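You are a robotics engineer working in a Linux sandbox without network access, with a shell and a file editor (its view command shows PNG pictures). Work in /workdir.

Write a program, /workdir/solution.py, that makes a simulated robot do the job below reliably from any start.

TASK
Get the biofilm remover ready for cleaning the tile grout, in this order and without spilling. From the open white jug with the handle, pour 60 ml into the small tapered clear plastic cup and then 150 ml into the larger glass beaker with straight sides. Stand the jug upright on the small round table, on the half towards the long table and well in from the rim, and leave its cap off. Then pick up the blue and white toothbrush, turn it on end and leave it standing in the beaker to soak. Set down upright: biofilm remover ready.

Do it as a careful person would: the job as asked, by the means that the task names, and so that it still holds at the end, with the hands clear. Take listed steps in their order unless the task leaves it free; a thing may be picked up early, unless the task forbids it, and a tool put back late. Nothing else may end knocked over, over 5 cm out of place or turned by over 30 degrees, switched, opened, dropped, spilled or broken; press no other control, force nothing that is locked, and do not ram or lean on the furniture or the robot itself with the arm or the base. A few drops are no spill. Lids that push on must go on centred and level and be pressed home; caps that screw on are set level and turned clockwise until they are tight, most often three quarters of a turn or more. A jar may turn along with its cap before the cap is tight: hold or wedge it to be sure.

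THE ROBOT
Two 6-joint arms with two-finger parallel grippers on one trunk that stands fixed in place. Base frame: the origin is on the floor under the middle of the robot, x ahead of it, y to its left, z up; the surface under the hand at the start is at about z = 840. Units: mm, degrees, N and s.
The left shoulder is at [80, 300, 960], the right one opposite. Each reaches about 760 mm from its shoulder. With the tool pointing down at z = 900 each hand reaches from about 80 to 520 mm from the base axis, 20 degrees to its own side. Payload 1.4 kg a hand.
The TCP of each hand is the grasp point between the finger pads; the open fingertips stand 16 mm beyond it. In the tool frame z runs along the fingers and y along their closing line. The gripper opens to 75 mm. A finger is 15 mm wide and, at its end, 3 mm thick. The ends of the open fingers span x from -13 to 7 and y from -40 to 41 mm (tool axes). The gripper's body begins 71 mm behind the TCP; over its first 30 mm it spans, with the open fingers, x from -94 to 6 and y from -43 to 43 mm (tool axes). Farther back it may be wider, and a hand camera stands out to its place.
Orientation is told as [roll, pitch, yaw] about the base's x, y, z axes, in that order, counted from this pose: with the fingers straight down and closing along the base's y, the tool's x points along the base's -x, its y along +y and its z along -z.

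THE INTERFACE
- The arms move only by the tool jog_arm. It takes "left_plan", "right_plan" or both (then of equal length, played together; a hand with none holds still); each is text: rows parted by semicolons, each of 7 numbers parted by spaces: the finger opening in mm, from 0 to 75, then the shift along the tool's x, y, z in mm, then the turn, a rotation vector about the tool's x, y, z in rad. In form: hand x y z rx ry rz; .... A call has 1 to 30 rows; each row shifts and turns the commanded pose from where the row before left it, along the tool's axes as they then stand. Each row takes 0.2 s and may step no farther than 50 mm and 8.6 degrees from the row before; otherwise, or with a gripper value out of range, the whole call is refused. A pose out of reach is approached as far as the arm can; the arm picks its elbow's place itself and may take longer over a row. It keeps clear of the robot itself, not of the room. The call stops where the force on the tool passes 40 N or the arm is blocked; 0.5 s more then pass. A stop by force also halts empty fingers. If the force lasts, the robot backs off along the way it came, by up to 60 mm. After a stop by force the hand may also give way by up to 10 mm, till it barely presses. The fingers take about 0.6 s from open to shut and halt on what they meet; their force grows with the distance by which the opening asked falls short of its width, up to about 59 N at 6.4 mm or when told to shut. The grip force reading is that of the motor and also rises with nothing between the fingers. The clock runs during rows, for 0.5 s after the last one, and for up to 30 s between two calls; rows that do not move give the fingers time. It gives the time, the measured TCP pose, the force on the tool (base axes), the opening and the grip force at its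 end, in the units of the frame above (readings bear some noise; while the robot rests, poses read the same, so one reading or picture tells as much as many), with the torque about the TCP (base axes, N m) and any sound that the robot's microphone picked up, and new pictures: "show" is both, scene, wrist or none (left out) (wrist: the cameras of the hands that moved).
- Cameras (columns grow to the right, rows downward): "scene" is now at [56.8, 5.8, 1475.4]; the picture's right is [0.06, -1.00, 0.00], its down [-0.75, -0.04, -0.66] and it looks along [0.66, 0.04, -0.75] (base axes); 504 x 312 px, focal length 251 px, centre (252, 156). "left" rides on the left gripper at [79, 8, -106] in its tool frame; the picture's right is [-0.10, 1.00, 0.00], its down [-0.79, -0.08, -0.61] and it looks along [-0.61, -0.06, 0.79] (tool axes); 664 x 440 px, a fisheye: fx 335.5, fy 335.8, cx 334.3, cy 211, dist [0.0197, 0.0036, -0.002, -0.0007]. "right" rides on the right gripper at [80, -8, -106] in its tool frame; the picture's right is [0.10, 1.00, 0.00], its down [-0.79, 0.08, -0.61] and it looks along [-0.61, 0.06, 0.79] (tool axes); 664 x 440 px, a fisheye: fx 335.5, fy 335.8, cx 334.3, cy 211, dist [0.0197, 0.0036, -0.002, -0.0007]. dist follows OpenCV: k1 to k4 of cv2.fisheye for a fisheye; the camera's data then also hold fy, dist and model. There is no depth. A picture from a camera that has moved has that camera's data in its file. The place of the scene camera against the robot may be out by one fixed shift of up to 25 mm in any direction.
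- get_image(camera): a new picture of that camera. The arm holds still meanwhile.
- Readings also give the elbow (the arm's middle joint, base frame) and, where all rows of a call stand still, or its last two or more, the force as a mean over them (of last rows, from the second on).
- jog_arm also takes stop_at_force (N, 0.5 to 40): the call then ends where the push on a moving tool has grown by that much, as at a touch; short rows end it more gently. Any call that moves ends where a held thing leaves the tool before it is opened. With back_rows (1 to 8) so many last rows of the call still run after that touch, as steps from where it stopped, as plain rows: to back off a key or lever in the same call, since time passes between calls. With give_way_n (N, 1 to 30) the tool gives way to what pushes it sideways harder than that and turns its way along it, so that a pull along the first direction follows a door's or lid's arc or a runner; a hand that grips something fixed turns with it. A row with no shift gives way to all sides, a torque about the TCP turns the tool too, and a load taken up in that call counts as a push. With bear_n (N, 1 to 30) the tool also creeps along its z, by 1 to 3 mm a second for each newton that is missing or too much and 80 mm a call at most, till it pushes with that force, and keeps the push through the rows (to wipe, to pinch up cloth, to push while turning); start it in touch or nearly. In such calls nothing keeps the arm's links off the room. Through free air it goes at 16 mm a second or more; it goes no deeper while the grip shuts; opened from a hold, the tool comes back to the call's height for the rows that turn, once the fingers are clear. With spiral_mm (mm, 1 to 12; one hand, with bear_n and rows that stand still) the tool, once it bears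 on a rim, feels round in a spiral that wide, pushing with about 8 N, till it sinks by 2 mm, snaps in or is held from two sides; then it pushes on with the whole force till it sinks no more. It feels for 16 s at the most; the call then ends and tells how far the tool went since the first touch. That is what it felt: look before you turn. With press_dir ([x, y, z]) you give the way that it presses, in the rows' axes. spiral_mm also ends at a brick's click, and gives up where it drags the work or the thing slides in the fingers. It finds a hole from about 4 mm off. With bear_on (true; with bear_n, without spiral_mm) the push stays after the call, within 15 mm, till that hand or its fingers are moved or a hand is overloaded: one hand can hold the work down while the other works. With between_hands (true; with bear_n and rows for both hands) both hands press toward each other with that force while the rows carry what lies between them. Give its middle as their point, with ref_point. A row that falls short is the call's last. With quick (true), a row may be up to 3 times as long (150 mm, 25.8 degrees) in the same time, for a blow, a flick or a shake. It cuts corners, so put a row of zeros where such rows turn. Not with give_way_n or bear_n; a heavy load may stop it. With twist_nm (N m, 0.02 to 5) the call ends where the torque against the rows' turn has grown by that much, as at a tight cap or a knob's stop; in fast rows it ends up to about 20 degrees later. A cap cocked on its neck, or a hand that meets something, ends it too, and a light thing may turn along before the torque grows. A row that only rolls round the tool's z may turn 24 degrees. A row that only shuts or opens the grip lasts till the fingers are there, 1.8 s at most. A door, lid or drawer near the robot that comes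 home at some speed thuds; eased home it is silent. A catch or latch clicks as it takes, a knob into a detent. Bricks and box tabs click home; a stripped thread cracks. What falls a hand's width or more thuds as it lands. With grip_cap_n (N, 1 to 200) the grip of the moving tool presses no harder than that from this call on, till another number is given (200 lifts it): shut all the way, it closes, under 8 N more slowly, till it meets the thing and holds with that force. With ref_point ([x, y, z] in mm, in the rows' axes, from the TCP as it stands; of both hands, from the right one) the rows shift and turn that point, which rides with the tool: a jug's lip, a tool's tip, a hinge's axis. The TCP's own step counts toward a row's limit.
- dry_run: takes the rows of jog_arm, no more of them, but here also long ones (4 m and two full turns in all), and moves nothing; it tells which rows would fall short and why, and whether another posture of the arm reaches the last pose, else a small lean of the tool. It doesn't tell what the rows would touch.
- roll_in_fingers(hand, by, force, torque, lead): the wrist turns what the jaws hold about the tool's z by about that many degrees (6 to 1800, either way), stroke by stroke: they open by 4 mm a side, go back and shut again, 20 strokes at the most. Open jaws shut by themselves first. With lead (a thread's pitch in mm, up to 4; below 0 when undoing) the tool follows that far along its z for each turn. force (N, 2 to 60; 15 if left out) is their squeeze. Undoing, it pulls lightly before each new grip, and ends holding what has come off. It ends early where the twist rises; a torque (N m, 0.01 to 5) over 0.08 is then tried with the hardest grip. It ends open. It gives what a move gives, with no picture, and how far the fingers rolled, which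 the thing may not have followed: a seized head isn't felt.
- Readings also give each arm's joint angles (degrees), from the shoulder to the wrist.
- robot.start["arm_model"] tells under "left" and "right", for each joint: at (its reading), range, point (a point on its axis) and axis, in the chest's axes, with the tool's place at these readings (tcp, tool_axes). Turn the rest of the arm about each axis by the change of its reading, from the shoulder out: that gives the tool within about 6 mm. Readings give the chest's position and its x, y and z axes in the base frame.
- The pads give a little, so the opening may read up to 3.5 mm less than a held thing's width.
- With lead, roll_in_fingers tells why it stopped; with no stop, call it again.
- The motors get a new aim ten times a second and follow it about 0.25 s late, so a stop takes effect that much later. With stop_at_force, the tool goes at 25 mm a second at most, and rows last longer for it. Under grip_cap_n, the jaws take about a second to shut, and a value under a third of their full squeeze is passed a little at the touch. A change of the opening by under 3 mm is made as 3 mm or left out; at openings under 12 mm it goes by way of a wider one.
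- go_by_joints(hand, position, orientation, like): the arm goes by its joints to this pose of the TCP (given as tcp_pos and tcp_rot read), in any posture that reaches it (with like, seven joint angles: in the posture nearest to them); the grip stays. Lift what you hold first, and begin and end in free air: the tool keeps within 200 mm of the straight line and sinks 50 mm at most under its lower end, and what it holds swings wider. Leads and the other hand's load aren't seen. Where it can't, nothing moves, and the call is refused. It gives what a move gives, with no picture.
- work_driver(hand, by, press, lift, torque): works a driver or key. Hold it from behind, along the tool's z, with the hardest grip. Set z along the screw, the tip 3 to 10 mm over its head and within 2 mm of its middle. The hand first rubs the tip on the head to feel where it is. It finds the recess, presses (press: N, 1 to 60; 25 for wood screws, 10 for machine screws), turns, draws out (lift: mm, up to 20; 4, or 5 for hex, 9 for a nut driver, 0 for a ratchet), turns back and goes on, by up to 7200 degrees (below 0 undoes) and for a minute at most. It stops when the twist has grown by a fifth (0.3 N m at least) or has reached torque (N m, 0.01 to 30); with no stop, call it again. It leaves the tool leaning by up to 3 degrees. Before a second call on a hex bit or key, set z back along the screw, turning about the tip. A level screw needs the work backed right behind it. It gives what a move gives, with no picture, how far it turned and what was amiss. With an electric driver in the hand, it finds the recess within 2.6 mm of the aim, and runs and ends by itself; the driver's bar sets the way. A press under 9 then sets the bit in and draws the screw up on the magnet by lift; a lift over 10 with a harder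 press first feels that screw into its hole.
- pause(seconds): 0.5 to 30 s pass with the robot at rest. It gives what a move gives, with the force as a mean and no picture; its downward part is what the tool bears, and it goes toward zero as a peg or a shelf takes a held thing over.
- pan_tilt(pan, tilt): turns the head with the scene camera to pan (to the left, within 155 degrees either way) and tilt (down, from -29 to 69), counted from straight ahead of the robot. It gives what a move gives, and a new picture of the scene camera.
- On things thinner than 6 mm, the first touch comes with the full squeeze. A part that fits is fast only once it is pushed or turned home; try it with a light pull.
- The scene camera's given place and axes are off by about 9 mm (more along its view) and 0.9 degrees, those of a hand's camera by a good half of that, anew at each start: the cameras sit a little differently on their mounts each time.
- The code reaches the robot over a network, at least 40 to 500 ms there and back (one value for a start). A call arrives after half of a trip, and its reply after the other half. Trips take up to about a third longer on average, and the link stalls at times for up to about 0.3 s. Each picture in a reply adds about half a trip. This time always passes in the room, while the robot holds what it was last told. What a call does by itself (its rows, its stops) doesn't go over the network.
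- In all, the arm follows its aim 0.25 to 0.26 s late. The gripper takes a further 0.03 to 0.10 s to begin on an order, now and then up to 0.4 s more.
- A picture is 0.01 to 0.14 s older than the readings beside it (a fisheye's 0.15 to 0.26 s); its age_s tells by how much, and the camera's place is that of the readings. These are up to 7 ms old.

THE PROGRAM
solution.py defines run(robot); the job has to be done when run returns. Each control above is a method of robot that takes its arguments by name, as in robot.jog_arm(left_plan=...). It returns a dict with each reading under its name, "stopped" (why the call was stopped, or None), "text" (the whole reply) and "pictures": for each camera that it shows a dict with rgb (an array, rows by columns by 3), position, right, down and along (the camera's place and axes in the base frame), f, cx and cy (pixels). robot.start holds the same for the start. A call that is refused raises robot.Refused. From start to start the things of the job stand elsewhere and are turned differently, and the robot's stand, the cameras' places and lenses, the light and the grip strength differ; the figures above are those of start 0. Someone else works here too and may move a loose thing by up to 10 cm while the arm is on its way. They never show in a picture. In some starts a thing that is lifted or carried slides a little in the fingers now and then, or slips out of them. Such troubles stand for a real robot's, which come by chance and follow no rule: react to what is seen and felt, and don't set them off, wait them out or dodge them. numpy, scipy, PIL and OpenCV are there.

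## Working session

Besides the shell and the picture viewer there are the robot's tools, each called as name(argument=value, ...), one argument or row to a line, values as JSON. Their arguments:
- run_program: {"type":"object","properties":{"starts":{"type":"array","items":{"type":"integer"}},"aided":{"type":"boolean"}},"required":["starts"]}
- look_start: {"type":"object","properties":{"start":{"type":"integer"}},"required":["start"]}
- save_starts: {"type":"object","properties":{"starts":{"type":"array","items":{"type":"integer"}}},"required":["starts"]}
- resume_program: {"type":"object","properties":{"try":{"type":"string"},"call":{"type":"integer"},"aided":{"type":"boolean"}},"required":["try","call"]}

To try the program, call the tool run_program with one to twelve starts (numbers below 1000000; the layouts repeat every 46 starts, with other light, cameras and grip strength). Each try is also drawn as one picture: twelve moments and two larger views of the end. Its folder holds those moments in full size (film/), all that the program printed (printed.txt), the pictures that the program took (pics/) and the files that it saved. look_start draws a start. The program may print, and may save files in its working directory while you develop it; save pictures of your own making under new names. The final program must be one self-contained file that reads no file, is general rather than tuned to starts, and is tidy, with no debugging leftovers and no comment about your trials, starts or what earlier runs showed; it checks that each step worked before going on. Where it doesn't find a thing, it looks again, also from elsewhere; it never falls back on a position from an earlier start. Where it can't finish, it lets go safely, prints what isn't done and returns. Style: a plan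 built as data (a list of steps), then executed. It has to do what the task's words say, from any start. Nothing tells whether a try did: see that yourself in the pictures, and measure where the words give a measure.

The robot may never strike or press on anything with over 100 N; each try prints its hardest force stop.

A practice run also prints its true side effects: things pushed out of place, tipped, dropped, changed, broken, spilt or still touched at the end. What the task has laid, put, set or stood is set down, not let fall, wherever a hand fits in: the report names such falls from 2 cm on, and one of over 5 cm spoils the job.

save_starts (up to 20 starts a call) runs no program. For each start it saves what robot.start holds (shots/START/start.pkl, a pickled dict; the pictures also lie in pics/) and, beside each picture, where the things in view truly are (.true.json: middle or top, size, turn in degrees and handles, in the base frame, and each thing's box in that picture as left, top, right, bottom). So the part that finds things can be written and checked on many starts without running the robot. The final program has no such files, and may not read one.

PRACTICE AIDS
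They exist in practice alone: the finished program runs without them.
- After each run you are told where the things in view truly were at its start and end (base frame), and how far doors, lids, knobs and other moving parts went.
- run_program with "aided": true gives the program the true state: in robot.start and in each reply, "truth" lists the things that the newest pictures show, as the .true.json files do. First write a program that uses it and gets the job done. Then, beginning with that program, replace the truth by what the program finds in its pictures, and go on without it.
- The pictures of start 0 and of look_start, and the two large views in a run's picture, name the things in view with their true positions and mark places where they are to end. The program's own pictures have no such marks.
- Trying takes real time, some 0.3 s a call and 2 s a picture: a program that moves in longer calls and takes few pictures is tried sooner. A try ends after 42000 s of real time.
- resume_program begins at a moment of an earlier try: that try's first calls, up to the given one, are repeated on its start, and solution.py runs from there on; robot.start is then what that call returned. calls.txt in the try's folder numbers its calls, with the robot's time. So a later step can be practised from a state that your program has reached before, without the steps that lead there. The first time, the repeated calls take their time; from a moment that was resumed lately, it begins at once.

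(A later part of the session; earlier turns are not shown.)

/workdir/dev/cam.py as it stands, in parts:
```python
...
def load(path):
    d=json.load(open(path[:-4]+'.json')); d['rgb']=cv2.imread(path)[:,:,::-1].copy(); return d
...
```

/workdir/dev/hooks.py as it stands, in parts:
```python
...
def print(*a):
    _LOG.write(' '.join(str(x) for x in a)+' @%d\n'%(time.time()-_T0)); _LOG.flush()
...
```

run_program(
  starts=[0,5,8,12,31,33],
  aided=true,
)

```text
start 0: the program ran to its end; ended at 7 s after 6 calls; force stops 0; side effects: none; picture: runs/021_start0/film.png
truly, at the start (base frame, mm): biofilm remover jug middle [578.0, -127.0, 938.0], turned -16.0 degrees; dosing cup middle [705.0, -16.0, 874.0], turned 128.0 degrees; lab beaker middle [621.0, 32.0, 887.0], turned 135.0 degrees; round table end top [730.0, -158.0, 840.0], turned 135.0 degrees; toothbrush middle [516.0, -49.0, 848.0], turned -135.0 degrees; jug cap middle [594.0, -297.0, 851.0], turned 135.0 degrees; stirring rod middle [665.0, 396.0, 843.0], turned 143.0 degrees; measuring jug middle [403.0, 615.0, 912.0], turned 155.0 degrees; pail handle middle [756.0, -271.0, 912.0], turned to -0.0 degrees (shut 0.0, open 251.0); meter hood middle [625.0, 639.0, 904.0], turned to -0.0 degrees (shut 0.0, open 105.0); tablet pail middle [823.0, -204.0, 930.0], turned 135.0 degrees
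truly, at the end (base frame, mm): biofilm remover jug middle [578.0, -127.0, 938.0], turned -16.0 degrees; dosing cup middle [705.0, -16.0, 874.0], turned 128.0 degrees; lab beaker middle [621.0, 32.0, 887.0], turned 135.0 degrees; round table end top [730.0, -158.0, 840.0], turned 135.0 degrees; toothbrush middle [516.0, -49.0, 848.0], turned -135.0 degrees; measuring jug middle [403.0, 615.0, 912.0], turned 155.0 degrees; stirring rod middle [665.0, 396.0, 843.0], turned 143.0 degrees; meter hood middle [625.0, 639.0, 904.0], turned to -0.0 degrees (shut 0.0, open 105.0); jug cap middle [594.0, -297.0, 851.0], turned 135.0 degrees
truly, parts that move: pail handle turns from 0 (shut) to 251 (open) degrees: -0 at the start, -0 to -0 on the way, -0 at the end; meter hood turns from 0 (shut) to 105 (open) degrees: -0 at the start, -0 to -0 on the way, -0 at the end

start 5: the program ran to its end; ended at 9 s after 6 calls; force stops 0; side effects: none; picture: runs/021_start5/film.png
truly, at the start (base frame, mm): biofilm remover jug middle [585.0, -158.0, 938.0], turned -150.0 degrees; dosing cup middle [699.0, -42.0, 874.0], turned -171.0 degrees; lab beaker middle [621.0, 32.0, 887.0], turned 135.0 degrees; round table end top [730.0, -158.0, 840.0], turned 135.0 degrees; toothbrush middle [504.0, -101.0, 848.0], turned -136.0 degrees; jug cap middle [594.0, -297.0, 851.0], turned 135.0 degrees; stirring rod middle [665.0, 396.0, 843.0], turned 143.0 degrees; measuring jug middle [403.0, 615.0, 912.0], turned 155.0 degrees; pail handle middle [756.0, -271.0, 912.0], turned to -0.0 degrees (shut 0.0, open 251.0); meter hood middle [625.0, 639.0, 904.0], turned to -0.0 degrees (shut 0.0, open 105.0); tablet pail middle [823.0, -204.0, 930.0], turned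 135.0 degrees
truly, at the end (base frame, mm): biofilm remover jug middle [585.0, -158.0, 938.0], turned -150.0 degrees; dosing cup middle [699.0, -42.0, 874.0], turned -171.0 degrees; lab beaker middle [621.0, 32.0, 887.0], turned 135.0 degrees; round table end top [730.0, -158.0, 840.0], turned 135.0 degrees; toothbrush middle [504.0, -101.0, 848.0], turned -136.0 degrees; measuring jug middle [403.0, 615.0, 912.0], turned 155.0 degrees; stirring rod middle [665.0, 396.0, 843.0], turned 143.0 degrees; meter hood middle [625.0, 639.0, 904.0], turned to -0.0 degrees (shut 0.0, open 105.0)
truly, parts that move: pail handle turns from 0 (shut) to 251 (open) degrees: -0 at the start, -0 to -0 on the way, -0 at the end; meter hood turns from 0 (shut) to 105 (open) degrees: -0 at the start, -0 to -0 on the way, -0 at the end

start 8: the program ran to its end; ended at 8 s after 6 calls; force stops 0; side effects: none; picture: runs/021_start8/film.png
truly, at the start (base frame, mm): biofilm remover jug middle [643.0, -199.0, 938.0], turned 50.0 degrees; dosing cup middle [773.0, -88.0, 874.0], turned -43.0 degrees; lab beaker middle [621.0, -39.0, 887.0], turned 135.0 degrees; toothbrush middle [524.0, -145.0, 848.0], turned 40.0 degrees; jug cap middle [594.0, -368.0, 851.0], turned 135.0 degrees; measuring jug middle [403.0, 544.0, 912.0], turned 155.0 degrees; stirring rod middle [665.0, 325.0, 843.0], turned 143.0 degrees; meter hood middle [625.0, 568.0, 904.0], turned to -0.0 degrees (shut 0.0, open 105.0); pail handle middle [756.0, -342.0, 912.0], turned to -0.0 degrees (shut 0.0, open 251.0); turbidity meter middle [658.0, 601.0, 858.0], turned 135.0 degrees; tablet pail middle [823.0, -275.0, 930.0], turned 135.0 degrees; pail lid middle [823.0, -275.0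, 1015.0], turned 135.0 degrees
truly, at the end (base frame, mm): biofilm remover jug middle [643.0, -199.0, 938.0], turned 50.0 degrees; dosing cup middle [773.0, -88.0, 874.0], turned -43.0 degrees; lab beaker middle [621.0, -39.0, 887.0], turned 135.0 degrees; round table end top [730.0, -228.0, 840.0], turned 135.0 degrees; toothbrush middle [524.0, -145.0, 848.0], turned 40.0 degrees; measuring jug middle [403.0, 544.0, 912.0], turned 155.0 degrees; meter hood middle [625.0, 568.0, 904.0], turned to -0.0 degrees (shut 0.0, open 105.0); jug cap middle [594.0, -368.0, 851.0], turned 135.0 degrees; stirring rod middle [665.0, 325.0, 843.0], turned 143.0 degrees
truly, parts that move: meter hood turns from 0 (shut) to 105 (open) degrees: -0 at the start, -0 to -0 on the way, -0 at the end; pail handle turns from 0 (shut) to 251 (open) degrees: -0 at the start, -0 to -0 on the way, -0 at the end

start 12: the program ran to its end; ended at 7 s after 6 calls; force stops 0; side effects: none; picture: runs/021_start12/film.png
truly, at the start (base frame, mm): biofilm remover jug middle [541.0, -128.0, 938.0], turned -147.0 degrees; dosing cup middle [704.0, -86.0, 874.0], turned 167.0 degrees; lab beaker middle [621.0, 32.0, 887.0], turned 135.0 degrees; round table end top [730.0, -158.0, 840.0], turned 135.0 degrees; toothbrush middle [516.0, -49.0, 848.0], turned -135.0 degrees; jug cap middle [594.0, -297.0, 851.0], turned 135.0 degrees; stirring rod middle [665.0, 396.0, 843.0], turned 143.0 degrees; measuring jug middle [403.0, 615.0, 912.0], turned 155.0 degrees; pail handle middle [756.0, -271.0, 912.0], turned to -0.0 degrees (shut 0.0, open 251.0); meter hood middle [625.0, 639.0, 904.0], turned to -0.0 degrees (shut 0.0, open 105.0); tablet pail middle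 [823.0, -204.0, 930.0], turned 135.0 degrees
truly, at the end (base frame, mm): biofilm remover jug middle [541.0, -128.0, 938.0], turned -147.0 degrees; dosing cup middle [704.0, -86.0, 874.0], turned 167.0 degrees; lab beaker middle [621.0, 32.0, 887.0], turned 135.0 degrees; round table end top [730.0, -158.0, 840.0], turned 135.0 degrees; toothbrush middle [516.0, -49.0, 848.0], turned -135.0 degrees; measuring jug middle [403.0, 615.0, 912.0], turned 155.0 degrees; stirring rod middle [665.0, 396.0, 843.0], turned 143.0 degrees; meter hood middle [625.0, 639.0, 904.0], turned to -0.0 degrees (shut 0.0, open 105.0); jug cap middle [594.0, -297.0, 851.0], turned 135.0 degrees
truly, parts that move: pail handle turns from 0 (shut) to 251 (open) degrees: -0 at the start, -0 to -0 on the way, -0 at the end; meter hood turns from 0 (shut) to 105 (open) degrees: -0 at the start, -0 to -0 on the way, -0 at the end

start 31: the program ran to its end; ended at 9 s after 6 calls; force stops 0; side effects: none; picture: runs/021_start31/film.png
truly, at the start (base frame, mm): biofilm remover jug middle [521.0, -136.0, 938.0], turned 57.0 degrees; dosing cup middle [651.0, -66.0, 874.0], turned 160.0 degrees; lab beaker middle [621.0, 32.0, 887.0], turned 135.0 degrees; toothbrush middle [516.0, -49.0, 848.0], turned -135.0 degrees; jug cap middle [594.0, -297.0, 851.0], turned 135.0 degrees; stirring rod middle [665.0, 396.0, 843.0], turned 143.0 degrees; measuring jug middle [403.0, 615.0, 912.0], turned 155.0 degrees; pail handle middle [756.0, -271.0, 912.0], turned to -0.0 degrees (shut 0.0, open 251.0); meter hood middle [625.0, 639.0, 904.0], turned to -0.0 degrees (shut 0.0, open 105.0); tablet pail middle [823.0, -204.0, 930.0], turned 135.0 degrees
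truly, at the end (base frame, mm): biofilm remover jug middle [521.0, -136.0, 938.0], turned 57.0 degrees; dosing cup middle [651.0, -66.0, 874.0], turned 160.0 degrees; lab beaker middle [621.0, 32.0, 887.0], turned 135.0 degrees; round table end top [730.0, -158.0, 840.0], turned 135.0 degrees; toothbrush middle [516.0, -49.0, 848.0], turned -135.0 degrees; measuring jug middle [403.0, 615.0, 912.0], turned 155.0 degrees; stirring rod middle [665.0, 396.0, 843.0], turned 143.0 degrees; meter hood middle [625.0, 639.0, 904.0], turned to -0.0 degrees (shut 0.0, open 105.0); jug cap middle [594.0, -297.0, 851.0], turned 135.0 degrees
truly, parts that move: pail handle turns from 0 (shut) to 251 (open) degrees: -0 at the start, -0 to -0 on the way, -0 at the end; meter hood turns from 0 (shut) to 105 (open) degrees: -0 at the start, -0 to -0 on the way, -0 at the end

start 33: the program ran to its end; ended at 8 s after 6 calls; force stops 0; side effects: none; picture: runs/021_start33/film.png
truly, at the start (base frame, mm): biofilm remover jug middle [619.0, -135.0, 938.0], turned -88.0 degrees; dosing cup middle [758.0, -24.0, 874.0], turned -51.0 degrees; lab beaker middle [621.0, 32.0, 887.0], turned 135.0 degrees; round table end top [730.0, -158.0, 840.0], turned 135.0 degrees; toothbrush middle [516.0, -49.0, 848.0], turned -135.0 degrees; jug cap middle [594.0, -297.0, 851.0], turned 135.0 degrees; stirring rod middle [665.0, 396.0, 843.0], turned 143.0 degrees; measuring jug middle [403.0, 615.0, 912.0], turned 155.0 degrees; pail handle middle [756.0, -271.0, 912.0], turned to -0.0 degrees (shut 0.0, open 251.0); meter hood middle [625.0, 639.0, 904.0], turned to -0.0 degrees (shut 0.0, open 105.0); tablet pail middle [823.0, -204.0, 930.0], turned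 135.0 degrees
truly, at the end (base frame, mm): biofilm remover jug middle [619.0, -135.0, 938.0], turned -88.0 degrees; dosing cup middle [758.0, -24.0, 874.0], turned -51.0 degrees; lab beaker middle [621.0, 32.0, 887.0], turned 135.0 degrees; round table end top [730.0, -158.0, 840.0], turned 135.0 degrees; toothbrush middle [516.0, -49.0, 848.0], turned -135.0 degrees; measuring jug middle [403.0, 615.0, 912.0], turned 155.0 degrees; stirring rod middle [665.0, 396.0, 843.0], turned 143.0 degrees; meter hood middle [625.0, 639.0, 904.0], turned to -0.0 degrees (shut 0.0, open 105.0); jug cap middle [594.0, -297.0, 851.0], turned 135.0 degrees
truly, parts that move: pail handle turns from 0 (shut) to 251 (open) degrees: -0 at the start, -0 to -0 on the way, -0 at the end; meter hood turns from 0 (shut) to 105 (open) degrees: -0 at the start, -0 to -0 on the way, -0 at the end
```

```bash
cd /workdir; tail -22 runs/021_start0/log.txt | cut -c1-200; ls runs/021_start0 runs/021_start0/pics; cat runs/021_start0/pics/*6_scene.true.json 2>/dev/null | head -c 600
```

```text
  3 t=3.5 jog_arm right survey/follow/play [347.3, -300.5, 1009.2] w 75.0 F [-2.6, -0.6, -3.2]  @6
  4 t=5.7 jog_arm right travel/follow/play [250.5, -519.9, 1028.3] w 75.0 F [1.2, -0.9, 1.8]  @9
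  5 t=7.0 pan_tilt right _run_module_as_main/_run_code/survey [250.3, -520.0, 1028.3] w 75.0 F [2.0, -1.9, 1.2]  @11
## EXC Traceback (most recent call last):
  File "solution.py", line 1482, in run
    try: _run(spy)
         ~~~~^^^^^
  File "solution.py", line 1424, in run
    step(job, *arguments)
    ~~~~^^^^^^^^^^^^^^^^^
  File "solution.py", line 1166, in survey
    self.first_look()
    ~~~~~~~~~~~~~~~^^
  File "solution.py", line 1486, in first_look
    s.robot.get_image(camera='scene')
    ~~~~~~~~~~~~~~~~~^^^^^^^^^^^^^^^^
  File "solution.py", line 1455, in call
    print('%3d t=%.1f %s %s'%(s.n,r['time_s'],name,h),'/'.join(st[-3:]),r[h+'_tcp_pos'],'w',r[h+'_width'],'F',r[h+'_force'],('STOPPED '+str(r['stopped'])) if r.get('stopped') else '')
                                  ~^^^^^^^^^^
KeyError: 'time_s'
 @12
## END @12
runs/021_start0:
calls.txt
film
film.png
log.txt
pics
printed.txt
rec.pkl
solution.py

runs/021_start0/pics:
000_left.json
000_left.png
000_right.json
000_right.png
000_scene.json
000_scene.png
006_scene.json
006_scene.png
007_scene.json
007_scene.png
```

```bash
cd /workdir; python3 - <<'E'
import pickle
R=pickle.load(open('runs/021_start0/rec.pkl','rb'))
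print(R[-1].keys()); print(R[-2].keys())
E
cat runs/020_start12/pics/022_right.json; cat runs/021_start0/pics/007_scene.json
```

```text
dict_keys(['stopped', 'taken', 'truth', 'n', 'call', 'args', 'stack', 'real', 'places', 'table', 'error', 'grip', 'brush_grip'])
dict_keys(['stopped', 'time_s', 'left_tcp_pos', 'left_tcp_rot', 'left_force', 'left_moment', 'left_width', 'left_finger_force', 'left_joint angles', 'left_elbow', 'right_tcp_pos', 'right_tcp_rot', 'right_force', 'right_moment', 'right_width', 'right_finger_force', 'right_joint angles', 'right_elbow', 'chest position', 'chest axes', 'head pan, tilt', 'truth', 'n', 'call', 'args', 'stack', 'real', 'places', 'table', 'error', 'grip', 'brush_grip'])
{"position": [501.3, -232.9, 923.2], "right": [-0.5125, 0.196, 0.8361], "down": [0.5324, -0.6914, 0.4884], "along": [0.6738, 0.6954, 0.25], "f": 335.5, "cx": 334.3, "cy": 211.0, "fy": 335.8, "dist": [0.0197, 0.0036, -0.002, -0.0007], "model": "fisheye", "age_s": 0.209}{"position": [63.2, -23.1, 1488.0], "right": [-0.2072, -0.9783, 0.0], "down": [-0.655, 0.1387, -0.7427], "along": [0.7266, -0.1539, -0.6696], "f": 250.7, "cx": 252.0, "cy": 156.0, "age_s": 0.04}
```

```bash
cd /workdir; ls; ls src dev; wc -l src/* dev/hooks.py dev/aid1.py dev/mock2.py; cat src/f_arm.py
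```

```text
dev
pics
runs
shots
solution.py
src
start0
dev:
aid1.py
build.sh
cam.py
crop.py
e1.py
e10.py
e11.py
e12.py
e13.py
e2.py
e3.py
e4.py
e5.py
e6.py
e7.py
e8.py
e9.py
env.py
g.png
g2.png
grid.py
hooks.py
kin.py
lay.py
lib.py
m1.png
mk.sh
mock.py
mock2.py
mont.py
plan1.py
plan2.py
plan3.py
plan4.py
show.sh
summ.py
t.py
t_scene.py
z.png

src:
a_kin.py
b_geo.py
c_vis.py
d_things.py
e_plan.py
f_arm.py
g_job.py
  135 src/a_kin.py
   98 src/b_geo.py
  205 src/c_vis.py
  227 src/d_things.py
  321 src/e_plan.py
  130 src/f_arm.py
  308 src/g_job.py
   58 dev/hooks.py
   18 dev/aid1.py
   63 dev/mock2.py
 1563 total


# ---------------------------------------------------------------- the arms

class Arm:
    """One arm. `read` is the tool's pose as the motors tell it, `pose` the same corrected by its camera."""

    def __init__(self, robot, hand):
        self.robot, self.hand = robot, hand
        self.note(robot.start)
        self.command, self.opening = self.read, WIDE_OPEN
        self.error = (np.zeros(3), np.eye(3))

    def note(self, reply):
        roll, pitch, yaw = reply[self.hand + '_tcp_rot']
        self.read = (np.array(reply[self.hand + '_tcp_pos'], float), rz(yaw) @ ry(pitch) @ rx(roll) @ FINGERS_DOWN)
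        self.width, self.time = reply[self.hand + '_width'], reply['time_s']
        return reply

    @property
    def pose(self):
        return compose(self.read, self.error)

    def as_read(self, pose):
        return compose(pose, invert(self.error))

    def cloud(self):
        return arm_cloud(self.hand, self.pose)

    def picture(self):
        view = View(self.note(self.robot.get_image(camera=self.hand))['pictures'][self.hand], self.read[0])
        view.cover(self.hand, self.width)
        view.mount = compose(invert(self.read), view.reported)
        view.pose, view.time = compose(self.pose, view.mount), self.time
        return view

    def learn(self, view):
        """Takes over what a corrected picture tells about the tool's true pose."""
        shift, twist = compose(invert(self.read), compose(view.pose, invert(view.mount)))
        self.error = (0.5 * shift, twist)

    def play(self, commands, **options):
        """Sends commanded poses as rows; False if the arm was stopped on the way."""
        for first in range(0, len(commands), 30):
            rows = []
            for pose in commands[first:first + 30]:
                shift, rot = compose(invert(self.command), pose)
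                rows.append('%.1f %.3f %.3f %.3f %.5f %.5f %.5f' % (self.opening, *shift, *np.radians(turn_of(rot))))
                self.command = pose
            if self.note(self.robot.jog_arm(**{self.hand + '_plan': ';'.join(rows)}, **options))['stopped']:
                self.command = self.read
                return False
        return True

    def follow(self, poses, step=36.0):
        """Moves through poses by straight steps; False if the arm was stopped."""
        commands, last = [], self.command
        for pose in map(self.as_read, poses):
            count = int(max(np.linalg.norm(pose[0] - last[0]) / (1.3 * step),
                            np.linalg.norm(turn_of(last[1].T @ pose[1])) / 8)) + 1
            commands += [blend(last, pose, (k + 1) / count) for k in range(count)]
            last = pose
        return self.play(commands)

    def settle(self, pose, within=2.5):
        """Makes up for the way in which the soft joints leave the tool off a pose."""
        for _ in range(2):
            goal = self.as_read(pose)
            miss, askew = goal[0] - self.read[0], turn_of(goal[1] @ self.read[1].T)
            if np.linalg.norm(miss) < within or np.linalg.norm(miss) > 30 or np.linalg.norm(askew) > 7:
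                return
            self.play([(self.command[0] + 0.9 * miss, turn(0.7 * askew) @ self.command[1])])

    def shift(self, poses, step=12.0):
        """Like follow, but keeps the allowance that the command has over the tool's present pose."""
        extra = self.command[0] - self.read[0]
        return self.follow([shifted(pose, extra) for pose in poses], step)

    def grip(self, opening, **options):
        self.opening = opening
        self.play([self.command] * 3, **options)

    def jump(self, command):
        """Goes by the joints, which a heavy load does not hinder."""
        angles = Rotation.from_matrix(command[1] @ FINGERS_DOWN).as_euler('xyz', degrees=True)
        reply = self.note(self.robot.go_by_joints(hand=self.hand, position=command[0].tolist(),
                                                  orientation=angles.tolist()))
        self.command = self.read if reply['stopped'] else command
        return not reply['stopped']

    def wait(self, seconds):
        self.note(self.robot.pause(seconds=float(np.clip(seconds, 0.5, 30))))


class Dropped(Exception):
    """What the hand held has left it."""


class Load:
    """The jug in the right hand. The joints sag under it and stick, and are commanded so as to allow for both."""
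    STICKING = np.array([0.25, 0.7, 0.35, 0.6, 0.3, 0.3])

    def __init__(self, arm, grip):
        self.arm, self.grip, self.weight, self.borne = arm, grip, 9.0, 0.0
        self.trail = np.array([self.STICKING, -self.STICKING])

    @property
    def pose(self):
        return compose(self.arm.pose, invert(self.grip))

    def sag(self, q):
        return self.weight * give('right', q, place(invert(self.grip), JUG_MASS_CENTRE))

    def move(self, jug, borne=1.0):
        """Brings the jug to a pose, with the arm bearing a share of its weight."""
        goal, now, last = (joints('right', pose)[0] for pose in
                           (self.arm.as_read(compose(jug, self.grip)), self.arm.read, self.arm.command))
        rising, moving = (goal > now).astype(int), np.abs(goal - now) > 0.2
        each = np.arange(6)
        slack = np.where(moving, self.trail[rising, each], now - last - self.borne * self.sag(now))
        command = np.clip(goal - borne * self.sag(goal) - slack * (borne == 1), JOINT_LOW, JOINT_HIGH)
        arrived = self.arm.jump(chain('right', command)[0])
        if self.arm.width < 45:
            raise Dropped()
        self.borne, then = borne, joints('right', self.arm.read)[0]
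        if arrived and borne == 1:
            change = np.where(moving, then - command - self.sag(then) - slack, 0.0)
            self.trail += 0.45 * change
            self.trail[rising, each] += 0.25 * change
        return arrived
```

```bash
cd /workdir; cat src/g_job.py; cat dev/hooks.py dev/aid1.py
```

```text
# ---------------------------------------------------------------- the job

SEARCH_STEP = {'pail': 12, 'jug': 12, 'beaker': 4, 'cup': 4, 'brush': 7, 'cap': 7}


class Job:
    def __init__(self, robot):
        self.robot = robot
        self.left, self.right = Arm(robot, 'left'), Arm(robot, 'right')
        self.table, self.load, self.brush_grip = None, None, None
        self.places, self.onset = {}, None

    # ------------------------------------------------------------ helpers

    def posts(self, *without):
        posts = [post for name, pose in self.places.items() if name not in without for post in posts_of(name, pose)]
        if self.table is not None:
            posts += [(*place(self.table, [LONG_TABLE_EDGE + 230, y, 0])[:2], 160, 175) for y in range(500, 1200, 100)]
        return posts

    def travel(self, arm, goal, carried=np.zeros((0, 3))):
        other = self.right if arm is self.left else self.left
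        busy = other.cloud()
        if arm is self.left and self.load:
            busy = np.vstack([busy, place(self.load.pose, JUG_CLOUD)])
        if not arm.follow(plan_travel(arm.hand, arm.pose, goal, self.posts(), busy, carried)):
            raise Trouble('the %s arm met something on its way' % arm.hand)

    def look(self, arm):
        view = arm.picture()
        if level_by_planks(view, self.table, 3.5):
            arm.learn(view)
        return view

    def look_at(self, arm, name, azimuth, distance, slope):
        pose = self.places[name]
        target = pose[0] + THINGS[name].posts[0][2] / 2.5 * UP
        self.travel(arm, plan_look(arm.hand, target, azimuth, distance, slope, self.posts()))
        return self.look(arm)

    # ------------------------------------------------------------ steps

    def survey(self):
        for arm in (self.left, self.right):
            arm.follow([shifted(arm.pose, [-50, 0, 130])])
            self.travel(arm, PARK[arm.hand])
        self.robot.pan_tilt(pan=-12, tilt=42)
        self.first_look()
        middle = place(self.table, [70, 90, 30])
        for azimuth, slope in ((-55, 42), (-25, 36)):
            self.travel(self.left, plan_look('left', middle, azimuth, 360, slope, self.posts()))
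            self.look(self.left)
        self.travel(self.left, PARK['left'])

    def choose_grip(self):
        """The deepest grip on the jug from which both vessels are poured into well."""
        def cost(depth):
            plans = [plan_pour(posts_of(name, self.places[name])[0], body_grip(depth), self.posts('jug'))
                     for name in ('cup', 'beaker')]
            return sum(weight * (plan[0][0] if plan else 1000) for weight, plan in zip((1, 0.5), plans)) - 0.6 * depth

        return body_grip(min((48, 36, 24, 16), key=cost))

    def see_jug(self, azimuth):
        self.refind('jug', self.look_at(self.right, 'jug', azimuth, 300, 27))

    def twist_jug(self):
        """Takes the standing jug by its neck and turns it on the table."""
        arm = self.right
        grip, way = plan_twist(self.places['jug'], self.posts('jug'), self.table)
        start = self.places['jug']
        pose = compose(start, grip)
        arm.opening = NECK_OPENING
        before = backed(pose, 50)
        self.travel(arm, before)
        arm.settle(before)
        if not self.close_look('jug'):
            return
        fix = compose(self.places['jug'], invert(start))
        arm.shift([compose(fix, pose)])
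        arm.settle(compose(fix, pose))
        arm.grip(0, grip_cap_n=200)
        if 25 < arm.width < 42:
            held = compose(invert(compose(fix, start)), arm.pose)
            arm.shift([compose(compose(fix, jug), held) for jug in way[1:]])
            self.places['jug'] = compose(arm.pose, invert(held))
            arm.follow([arm.pose])
        arm.grip(NECK_OPENING + 6)
        arm.follow([backed(arm.pose, 50)], 15)
        arm.opening = WIDE_OPEN

    def grasp_jug(self, grip):
        arm = self.right

        def behind(distance):
            return shifted(compose(self.places['jug'], grip), -distance * self.places['jug'][1][:, 0])

        outside = grip[0][0] + 63.5 + 16
        self.travel(arm, shifted(behind(outside + 55), 15 * UP))
        arm.follow([behind(outside + 25)], 15)
        arm.settle(behind(outside + 25))
        if not self.close_look('jug'):
            return False
        arm.shift([behind(outside + 12)])
        arm.settle(behind(outside + 12), 2.0)
        arm.shift([behind(0)])
        arm.grip(0, grip_cap_n=200)
        if not 52 < arm.width < 68:
            self.leave_jug()
            return False
        self.load = Load(arm, grip)
        self.see_load()
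        return True

    def leave_jug(self):
        arm = self.right
        arm.grip(WIDE_OPEN)
        back = -unit(arm.pose[1][:, 2] * [1, 1, 0])
        start, self.load = arm.pose, None
        arm.follow([shifted(start, 80 * back), shifted(start, 105 * back + 25 * UP)], 15)

    def take_jug(self):
        grip = self.choose_grip()
        for _ in range(8):
            jug = self.places['jug']
            self.see_jug(radial(jug[0]) + np.clip(wrap(heading_of(jug) - radial(jug[0])), -30, 30))
            if not can_take(self.places['jug'], grip, self.posts('jug')):
                self.twist_jug()
            elif self.grasp_jug(grip):
                try:
                    self.load.move(shifted(self.places['jug'], 45 * UP))
                    self.see_load()
                    del self.places['jug']
                    return
                except Dropped:
                    self.right.wait(1.0)
                    self.leave_jug()
        raise Trouble('the jug could not be picked up')

    def carry(self, way):
        for stance in way:
            if not self.load.move(stance.pose()):
                raise Trouble('the jug met something on its way')

    def stance(self, side):
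        """The held jug's stance, taken as tipping to a side."""
        lip, rot = place(self.load.pose, lip_on_jug(side)), self.load.pose[1]
        axis = rot @ towards(side + 90)
        return Stance(lip, wrap(bearing(axis) - 90 - side), side, math.degrees(math.acos(min(1.0, rot[2, 2]))))

    def straighten(self, stance):
        """Draws the tilted jug back from a vessel and brings it upright."""
        ahead = radial(stance.lip)
        for back in (130, 180, 80, 230):
            for swing in (0, -12, 12):
                goal = Stance(ARM_BASE['right'] + rz(swing) @ (stance.lip - back * towards(ahead) - ARM_BASE['right']),
                              0.5 * (stance.heading + ahead), stance.side, 0.0)
                way = plan_carry(stance, goal, self.load.grip, self.posts())
                if way:
                    return self.carry(way)
        raise Trouble('there is no way back from the pour')

    def pour(self, name, amount):
        grip, posts = self.load.grip, self.posts()
        vessel, cloud = posts_of(name, self.places[name])[0], load_cloud(self.load.grip)
        for _, heading, side in plan_pour(vessel, grip, posts)[:12]:
            stances = [pouring_stance(vessel, heading, side, tilt, cloud, posts) for tilt in (TILT_ALIGN, 57, 72, 88)]
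            way = plan_carry(self.stance(side), stances[0], grip, posts)
            if way:
                break
        else:
            raise Trouble('there is no way to pour into the ' + name)
        busy = np.vstack([np.vstack([place(s.pose(), JUG_CLOUD), arm_cloud('right', compose(s.pose(), grip))])
                          for s in stances + way])
        self.left.opening = WIDE_OPEN
        self.travel(self.left, plan_watch(vessel, busy, posts, self.watch_height))
        self.refind(name, self.look(self.left))
        self.carry(way)
        self.align(name, way[-1])
        self.carry([stances[0].raised(15)])
        self.align(name, stances[0].raised(15))
        self.left.picture()
        self.dose(name, amount, heading, side)
        self.carry([stances[0].raised(20)])
        self.straighten(stances[0].raised(20))

    def stand_jug(self):
        self.travel(self.left, PARK['left'])
        load = self.load
        for _, jug in zip(range(12), plan_stand(load.grip, self.posts(), self.table, self.places['brush'])):
            way = plan_carry(self.stance(90), upright(jug, 90), load.grip, self.posts())
            if way:
                break
        else:
            raise Trouble('there is no place to stand the jug')
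        self.carry(way)
        self.see_load()
        for high in (30, 12):
            load.move(shifted(jug, high * UP))
        for high, borne in ((-8, 1.0), (-3, 0.5), (0, 0.0)):
            load.move(shifted(jug, high * UP), borne)
        self.right.jump(self.right.read)
        self.places['jug'] = (on_table(load.pose[0]), rz(heading_of(load.pose)))
        self.leave_jug()
        self.see_jug(heading_of(jug))

    def grasp_brush(self, grip):
        arm = self.right
        arm.opening = BRUSH_OPENING
        above = shifted(compose(self.places['brush'], grip), 45 * UP)
        self.travel(arm, above)
        arm.settle(above)
        if not self.close_look('brush'):
            return False
        pose = compose(self.places['brush'], grip)
        arm.shift([shifted(pose, 12 * UP)])
        arm.settle(shifted(pose, 12 * UP))
        arm.shift([shifted(pose, -14 * UP)], 6)
        arm.grip(0, grip_cap_n=25)
        held = compose(invert(self.places['brush']), arm.pose)
        self.brush_grip = (np.array([held[0][0], grip[0][1], grip[0][2]]), grip[1])
        away = 12 * unit((pose[0] - self.places['beaker'][0]) * [1, 1, 0])
        arm.follow([shifted(pose, 10 * UP + away / 2), shifted(pose, 45 * UP + away)], 12)
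        arm.picture()
        if 7 < arm.width < 22:
            del self.places['brush']
            return True
        self.brush_grip = None
        arm.grip(BRUSH_OPENING)
        return False

    def lay_brush(self):
        arm, grip = self.right, self.brush_grip
        brush = plan_relay(grip, self.posts(), self.table)
        pose = compose(brush, grip)
        self.travel(arm, shifted(pose, 45 * UP), place(invert(grip), BRUSH_CLOUD))
        arm.follow([shifted(pose, -8 * UP)], 8)
        self.places['brush'], self.brush_grip = brush, None
        arm.grip(BRUSH_OPENING)
        arm.follow([shifted(pose, 50 * UP)], 12)

    def take_brush(self):
        for _ in range(6):
            self.right.opening = WIDE_OPEN
            self.refind('brush', self.look_at(self.right, 'brush', radial(self.places['brush'][0]), 260, 50))
            brush, posts = self.places['brush'], self.posts('brush')
            grip = first_grip(brush, UPENDING_GRIPS, posts, 8)
            if grip is not None:
                if self.grasp_brush(grip):
                    return
            else:
                grip = first_grip(brush, MOVING_GRIPS, posts, 10)
                if grip is None:
                    raise Trouble('the toothbrush is out of reach')
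                if self.grasp_brush(grip):
                    self.lay_brush()
        raise Trouble('the toothbrush could not be picked up')

    def soak_brush(self):
        arm, grip, beaker = self.right, self.brush_grip, self.places['beaker'][0]
        azimuth = plan_dip(beaker, grip, self.posts())

        def at(high, lean=0.0):
            return compose(head_down(beaker + high * UP, azimuth, lean), grip)

        busy = np.vstack([arm_cloud('right', shifted(at(high), -back * towards(azimuth)))
                          for high in (0, 120) for back in (0, 80)])
        self.travel(self.left, plan_watch(posts_of('beaker', self.places['beaker'])[0], busy, self.posts(), 120))
        self.refind('beaker', self.look(self.left))
        self.travel(arm, shifted(at(135), -50 * towards(azimuth)), place(invert(grip), BRUSH_CLOUD))
        arm.follow([at(120)], 15)
        arm.settle(at(120))
        self.left.picture()
        arm.picture()
        arm.shift([at(50)])
        arm.settle(at(50))
        self.left.picture()
        arm.shift([at(8), at(-6, 8)], 8)
        self.left.picture()
        self.brush_grip = None
        arm.grip(BRUSH_OPENING + 12)
        arm.follow([shifted(at(10, 4), -70 * towards(azimuth))], 12)
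        self.left.picture()

    def park(self):
        for arm in (self.right, self.left):
            self.travel(arm, PARK[arm.hand])


PLAN = [
    ('look over the table', Job.survey, ()),
    ('pick up the jug', Job.take_jug, ()),
    ('pour 60 ml into the cup', Job.pour, ('cup', 60.0)),
    ('pour 150 ml into the beaker', Job.pour, ('beaker', 150.0)),
    ('stand the jug on the small table', Job.stand_jug, ()),
    ('pick up the toothbrush', Job.take_brush, ()),
    ('stand the toothbrush in the beaker', Job.soak_brush, ()),
    ('take the hands clear', Job.park, ()),
]


def run(robot):
    job = Job(robot)
    for words, step, arguments in PLAN:
        print('##', words)
        step(job, *arguments)


# ======================= development hooks (never in the final program)
import os, sys, time, pickle, threading, traceback
_wd=threading.Timer(WATCHDOG,lambda: os._exit(3)); _wd.daemon=True; _wd.start()
_T0=time.time(); _LOG=open('log.txt','w'); _REC=[]
np.set_printoptions(precision=1,suppress=True,linewidth=200)
def print(*a):
    _LOG.write(' '.join(str(x) for x in a)+' @%d\n'%(time.time()-_T0)); _LOG.flush()
TRUE=dict(pail=None,jug='biofilm remover jug',beaker='lab beaker',cup='dosing cup',brush='toothbrush',cap='jug cap')
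class Spy:
    def __init__(s,robot):
        s._r=robot; s.start=robot.start; s.Refused=robot.Refused; s.n=0; s.truth={}; s.seen={}; s.eat(robot.start); s.job=None
    def eat(s,r):
        for t in r.get('truth') or []: s.truth[t['name']]=t; s.seen[t['name']]=s.n
    def __getattr__(s,name):
        f=getattr(s._r,name)
        def call(**k):
            s.n+=1
            assert s.n<1500
            r=f(**k); s.eat(r); s.last=r
            st=[x.name for x in traceback.extract_stack()[:-1] if x.name not in('<module>','call','run','_run')][-5:]
            rec={kk:v for kk,v in r.items() if kk not in('pictures','text')}; rec.update(n=s.n,call=name,args=k,stack=st,real=time.time()-_T0)
            j=s.job
            if j is not None: rec.update(places=dict(j.places),table=j.table,error={a.hand:a.error for a in(j.left,j.right)},grip=j.load and j.load.grip,brush_grip=j.brush_grip)
            _REC.append(rec)
            if s.n%10==0: s.dump()
            h=k.get('hand') or k.get('camera') or ('left' if 'left_plan' in k else 'right'); h=h if h!='scene' else 'right'
            print('%3d t=%.1f %s %s'%(s.n,r['time_s'],name,h),'/'.join(st[-3:]),r[h+'_tcp_pos'],'w',r[h+'_width'],'F',r[h+'_force'],('STOPPED '+str(r['stopped'])) if r.get('stopped') else '')
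            return r
        return call
    def dump(s): pickle.dump(_REC,open('rec.pkl','wb'))
def true_pose(spy,name):
    if name=='pail': return on_table(np.array(spy.truth['pail handle']['pivot'])),rz(0)
    t=spy.truth[TRUE[name]]
    return on_table(t['centre']),rz(t['yaw']+180*(name=='jug'))
def true_jug(spy,R0):
    t=spy.truth[TRUE['jug']]; c=np.array(t['centre']); hv=np.array(t['handles'][0])-c
    def res(w):
        R=turn(w)@R0
        return np.r_[R@[-28.5,0,84]-hv,1.5*wrap(bearing(-R[:,0])-t['yaw']),1.5*(math.degrees(math.acos(min(1,R[2,2])))-t['tilt'])]
    R=turn(least_squares(res,np.zeros(3)+1e-2).x)@R0
    return c-R@[0,0,98],R
_init=Job.__init__
def _init2(s,robot): _init(s,robot); robot.job=s
Job.__init__=_init2
_move=Load.move
def _move2(s,jug,borne=1.0):
    try: return _move(s,jug,borne)
    finally:
        p=s.pose; print('      load err',p[0]-jug[0],turn_of(p[1]@jug[1].T),'dq',joints('right',s.arm.read)[0]-joints('right',s.arm.as_read(compose(jug,s.grip)))[0],'borne',borne)
Load.move=_move2
_run=run
def run(robot):
    spy=Spy(robot)
    try: _run(spy)
    except BaseException: print('## EXC',traceback.format_exc())
    finally: spy.dump(); print('## END')
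def first_look(s):
    s.robot.get_image(camera='scene')
    s.places={n:true_pose(s.robot,n) for n in TRUE}; s.table=(s.places['beaker'][0]+[72,-228,0],rz(45))
def refind(s,name,view):
    if s.robot.seen.get(TRUE[name])!=s.robot.n: s.robot.get_image(camera='scene')
    old=s.places[name]; s.places[name]=true_pose(s.robot,name); t=s.robot.truth[TRUE[name]]
    print('## refind',name,'moved',s.places[name][0]-old[0],'%.0f'%wrap(heading_of(s.places[name])-heading_of(old)),'tilt',t['tilt'],'err',[turn_of(a.error[1]) for a in(s.left,s.right)],s.right.error[0])
    return np.linalg.norm(s.places[name][0]-old[0])
def close_look(s,name): return refind(s,name,s.right.picture())<20
def see_load(s):
    s.right.picture(); j=true_jug(s.robot,s.load.pose[1]); g=compose(invert(j),s.right.pose)
    print('## grip true-ish',g[0],turn_of(g[1]@s.load.grip[1].T))
def align(s,name,stance):
    s.look(s.right); j=true_jug(s.robot,s.load.pose[1]); p=s.load.pose
    print('## align lip true-goal',place(j,lip_on_jug(stance.side))-stance.lip,'true-est',place(j,lip_on_jug(stance.side))-place(p,lip_on_jug(stance.side)),turn_of(j[1]@p[1].T),'side',stance.side,'hd %.0f'%stance.heading)
Job.first_look,Job.refind,Job.close_look,Job.see_load,Job.align=first_look,refind,close_look,see_load,align
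Job.dose=lambda s,*a: None
Job.watch_height=70
```

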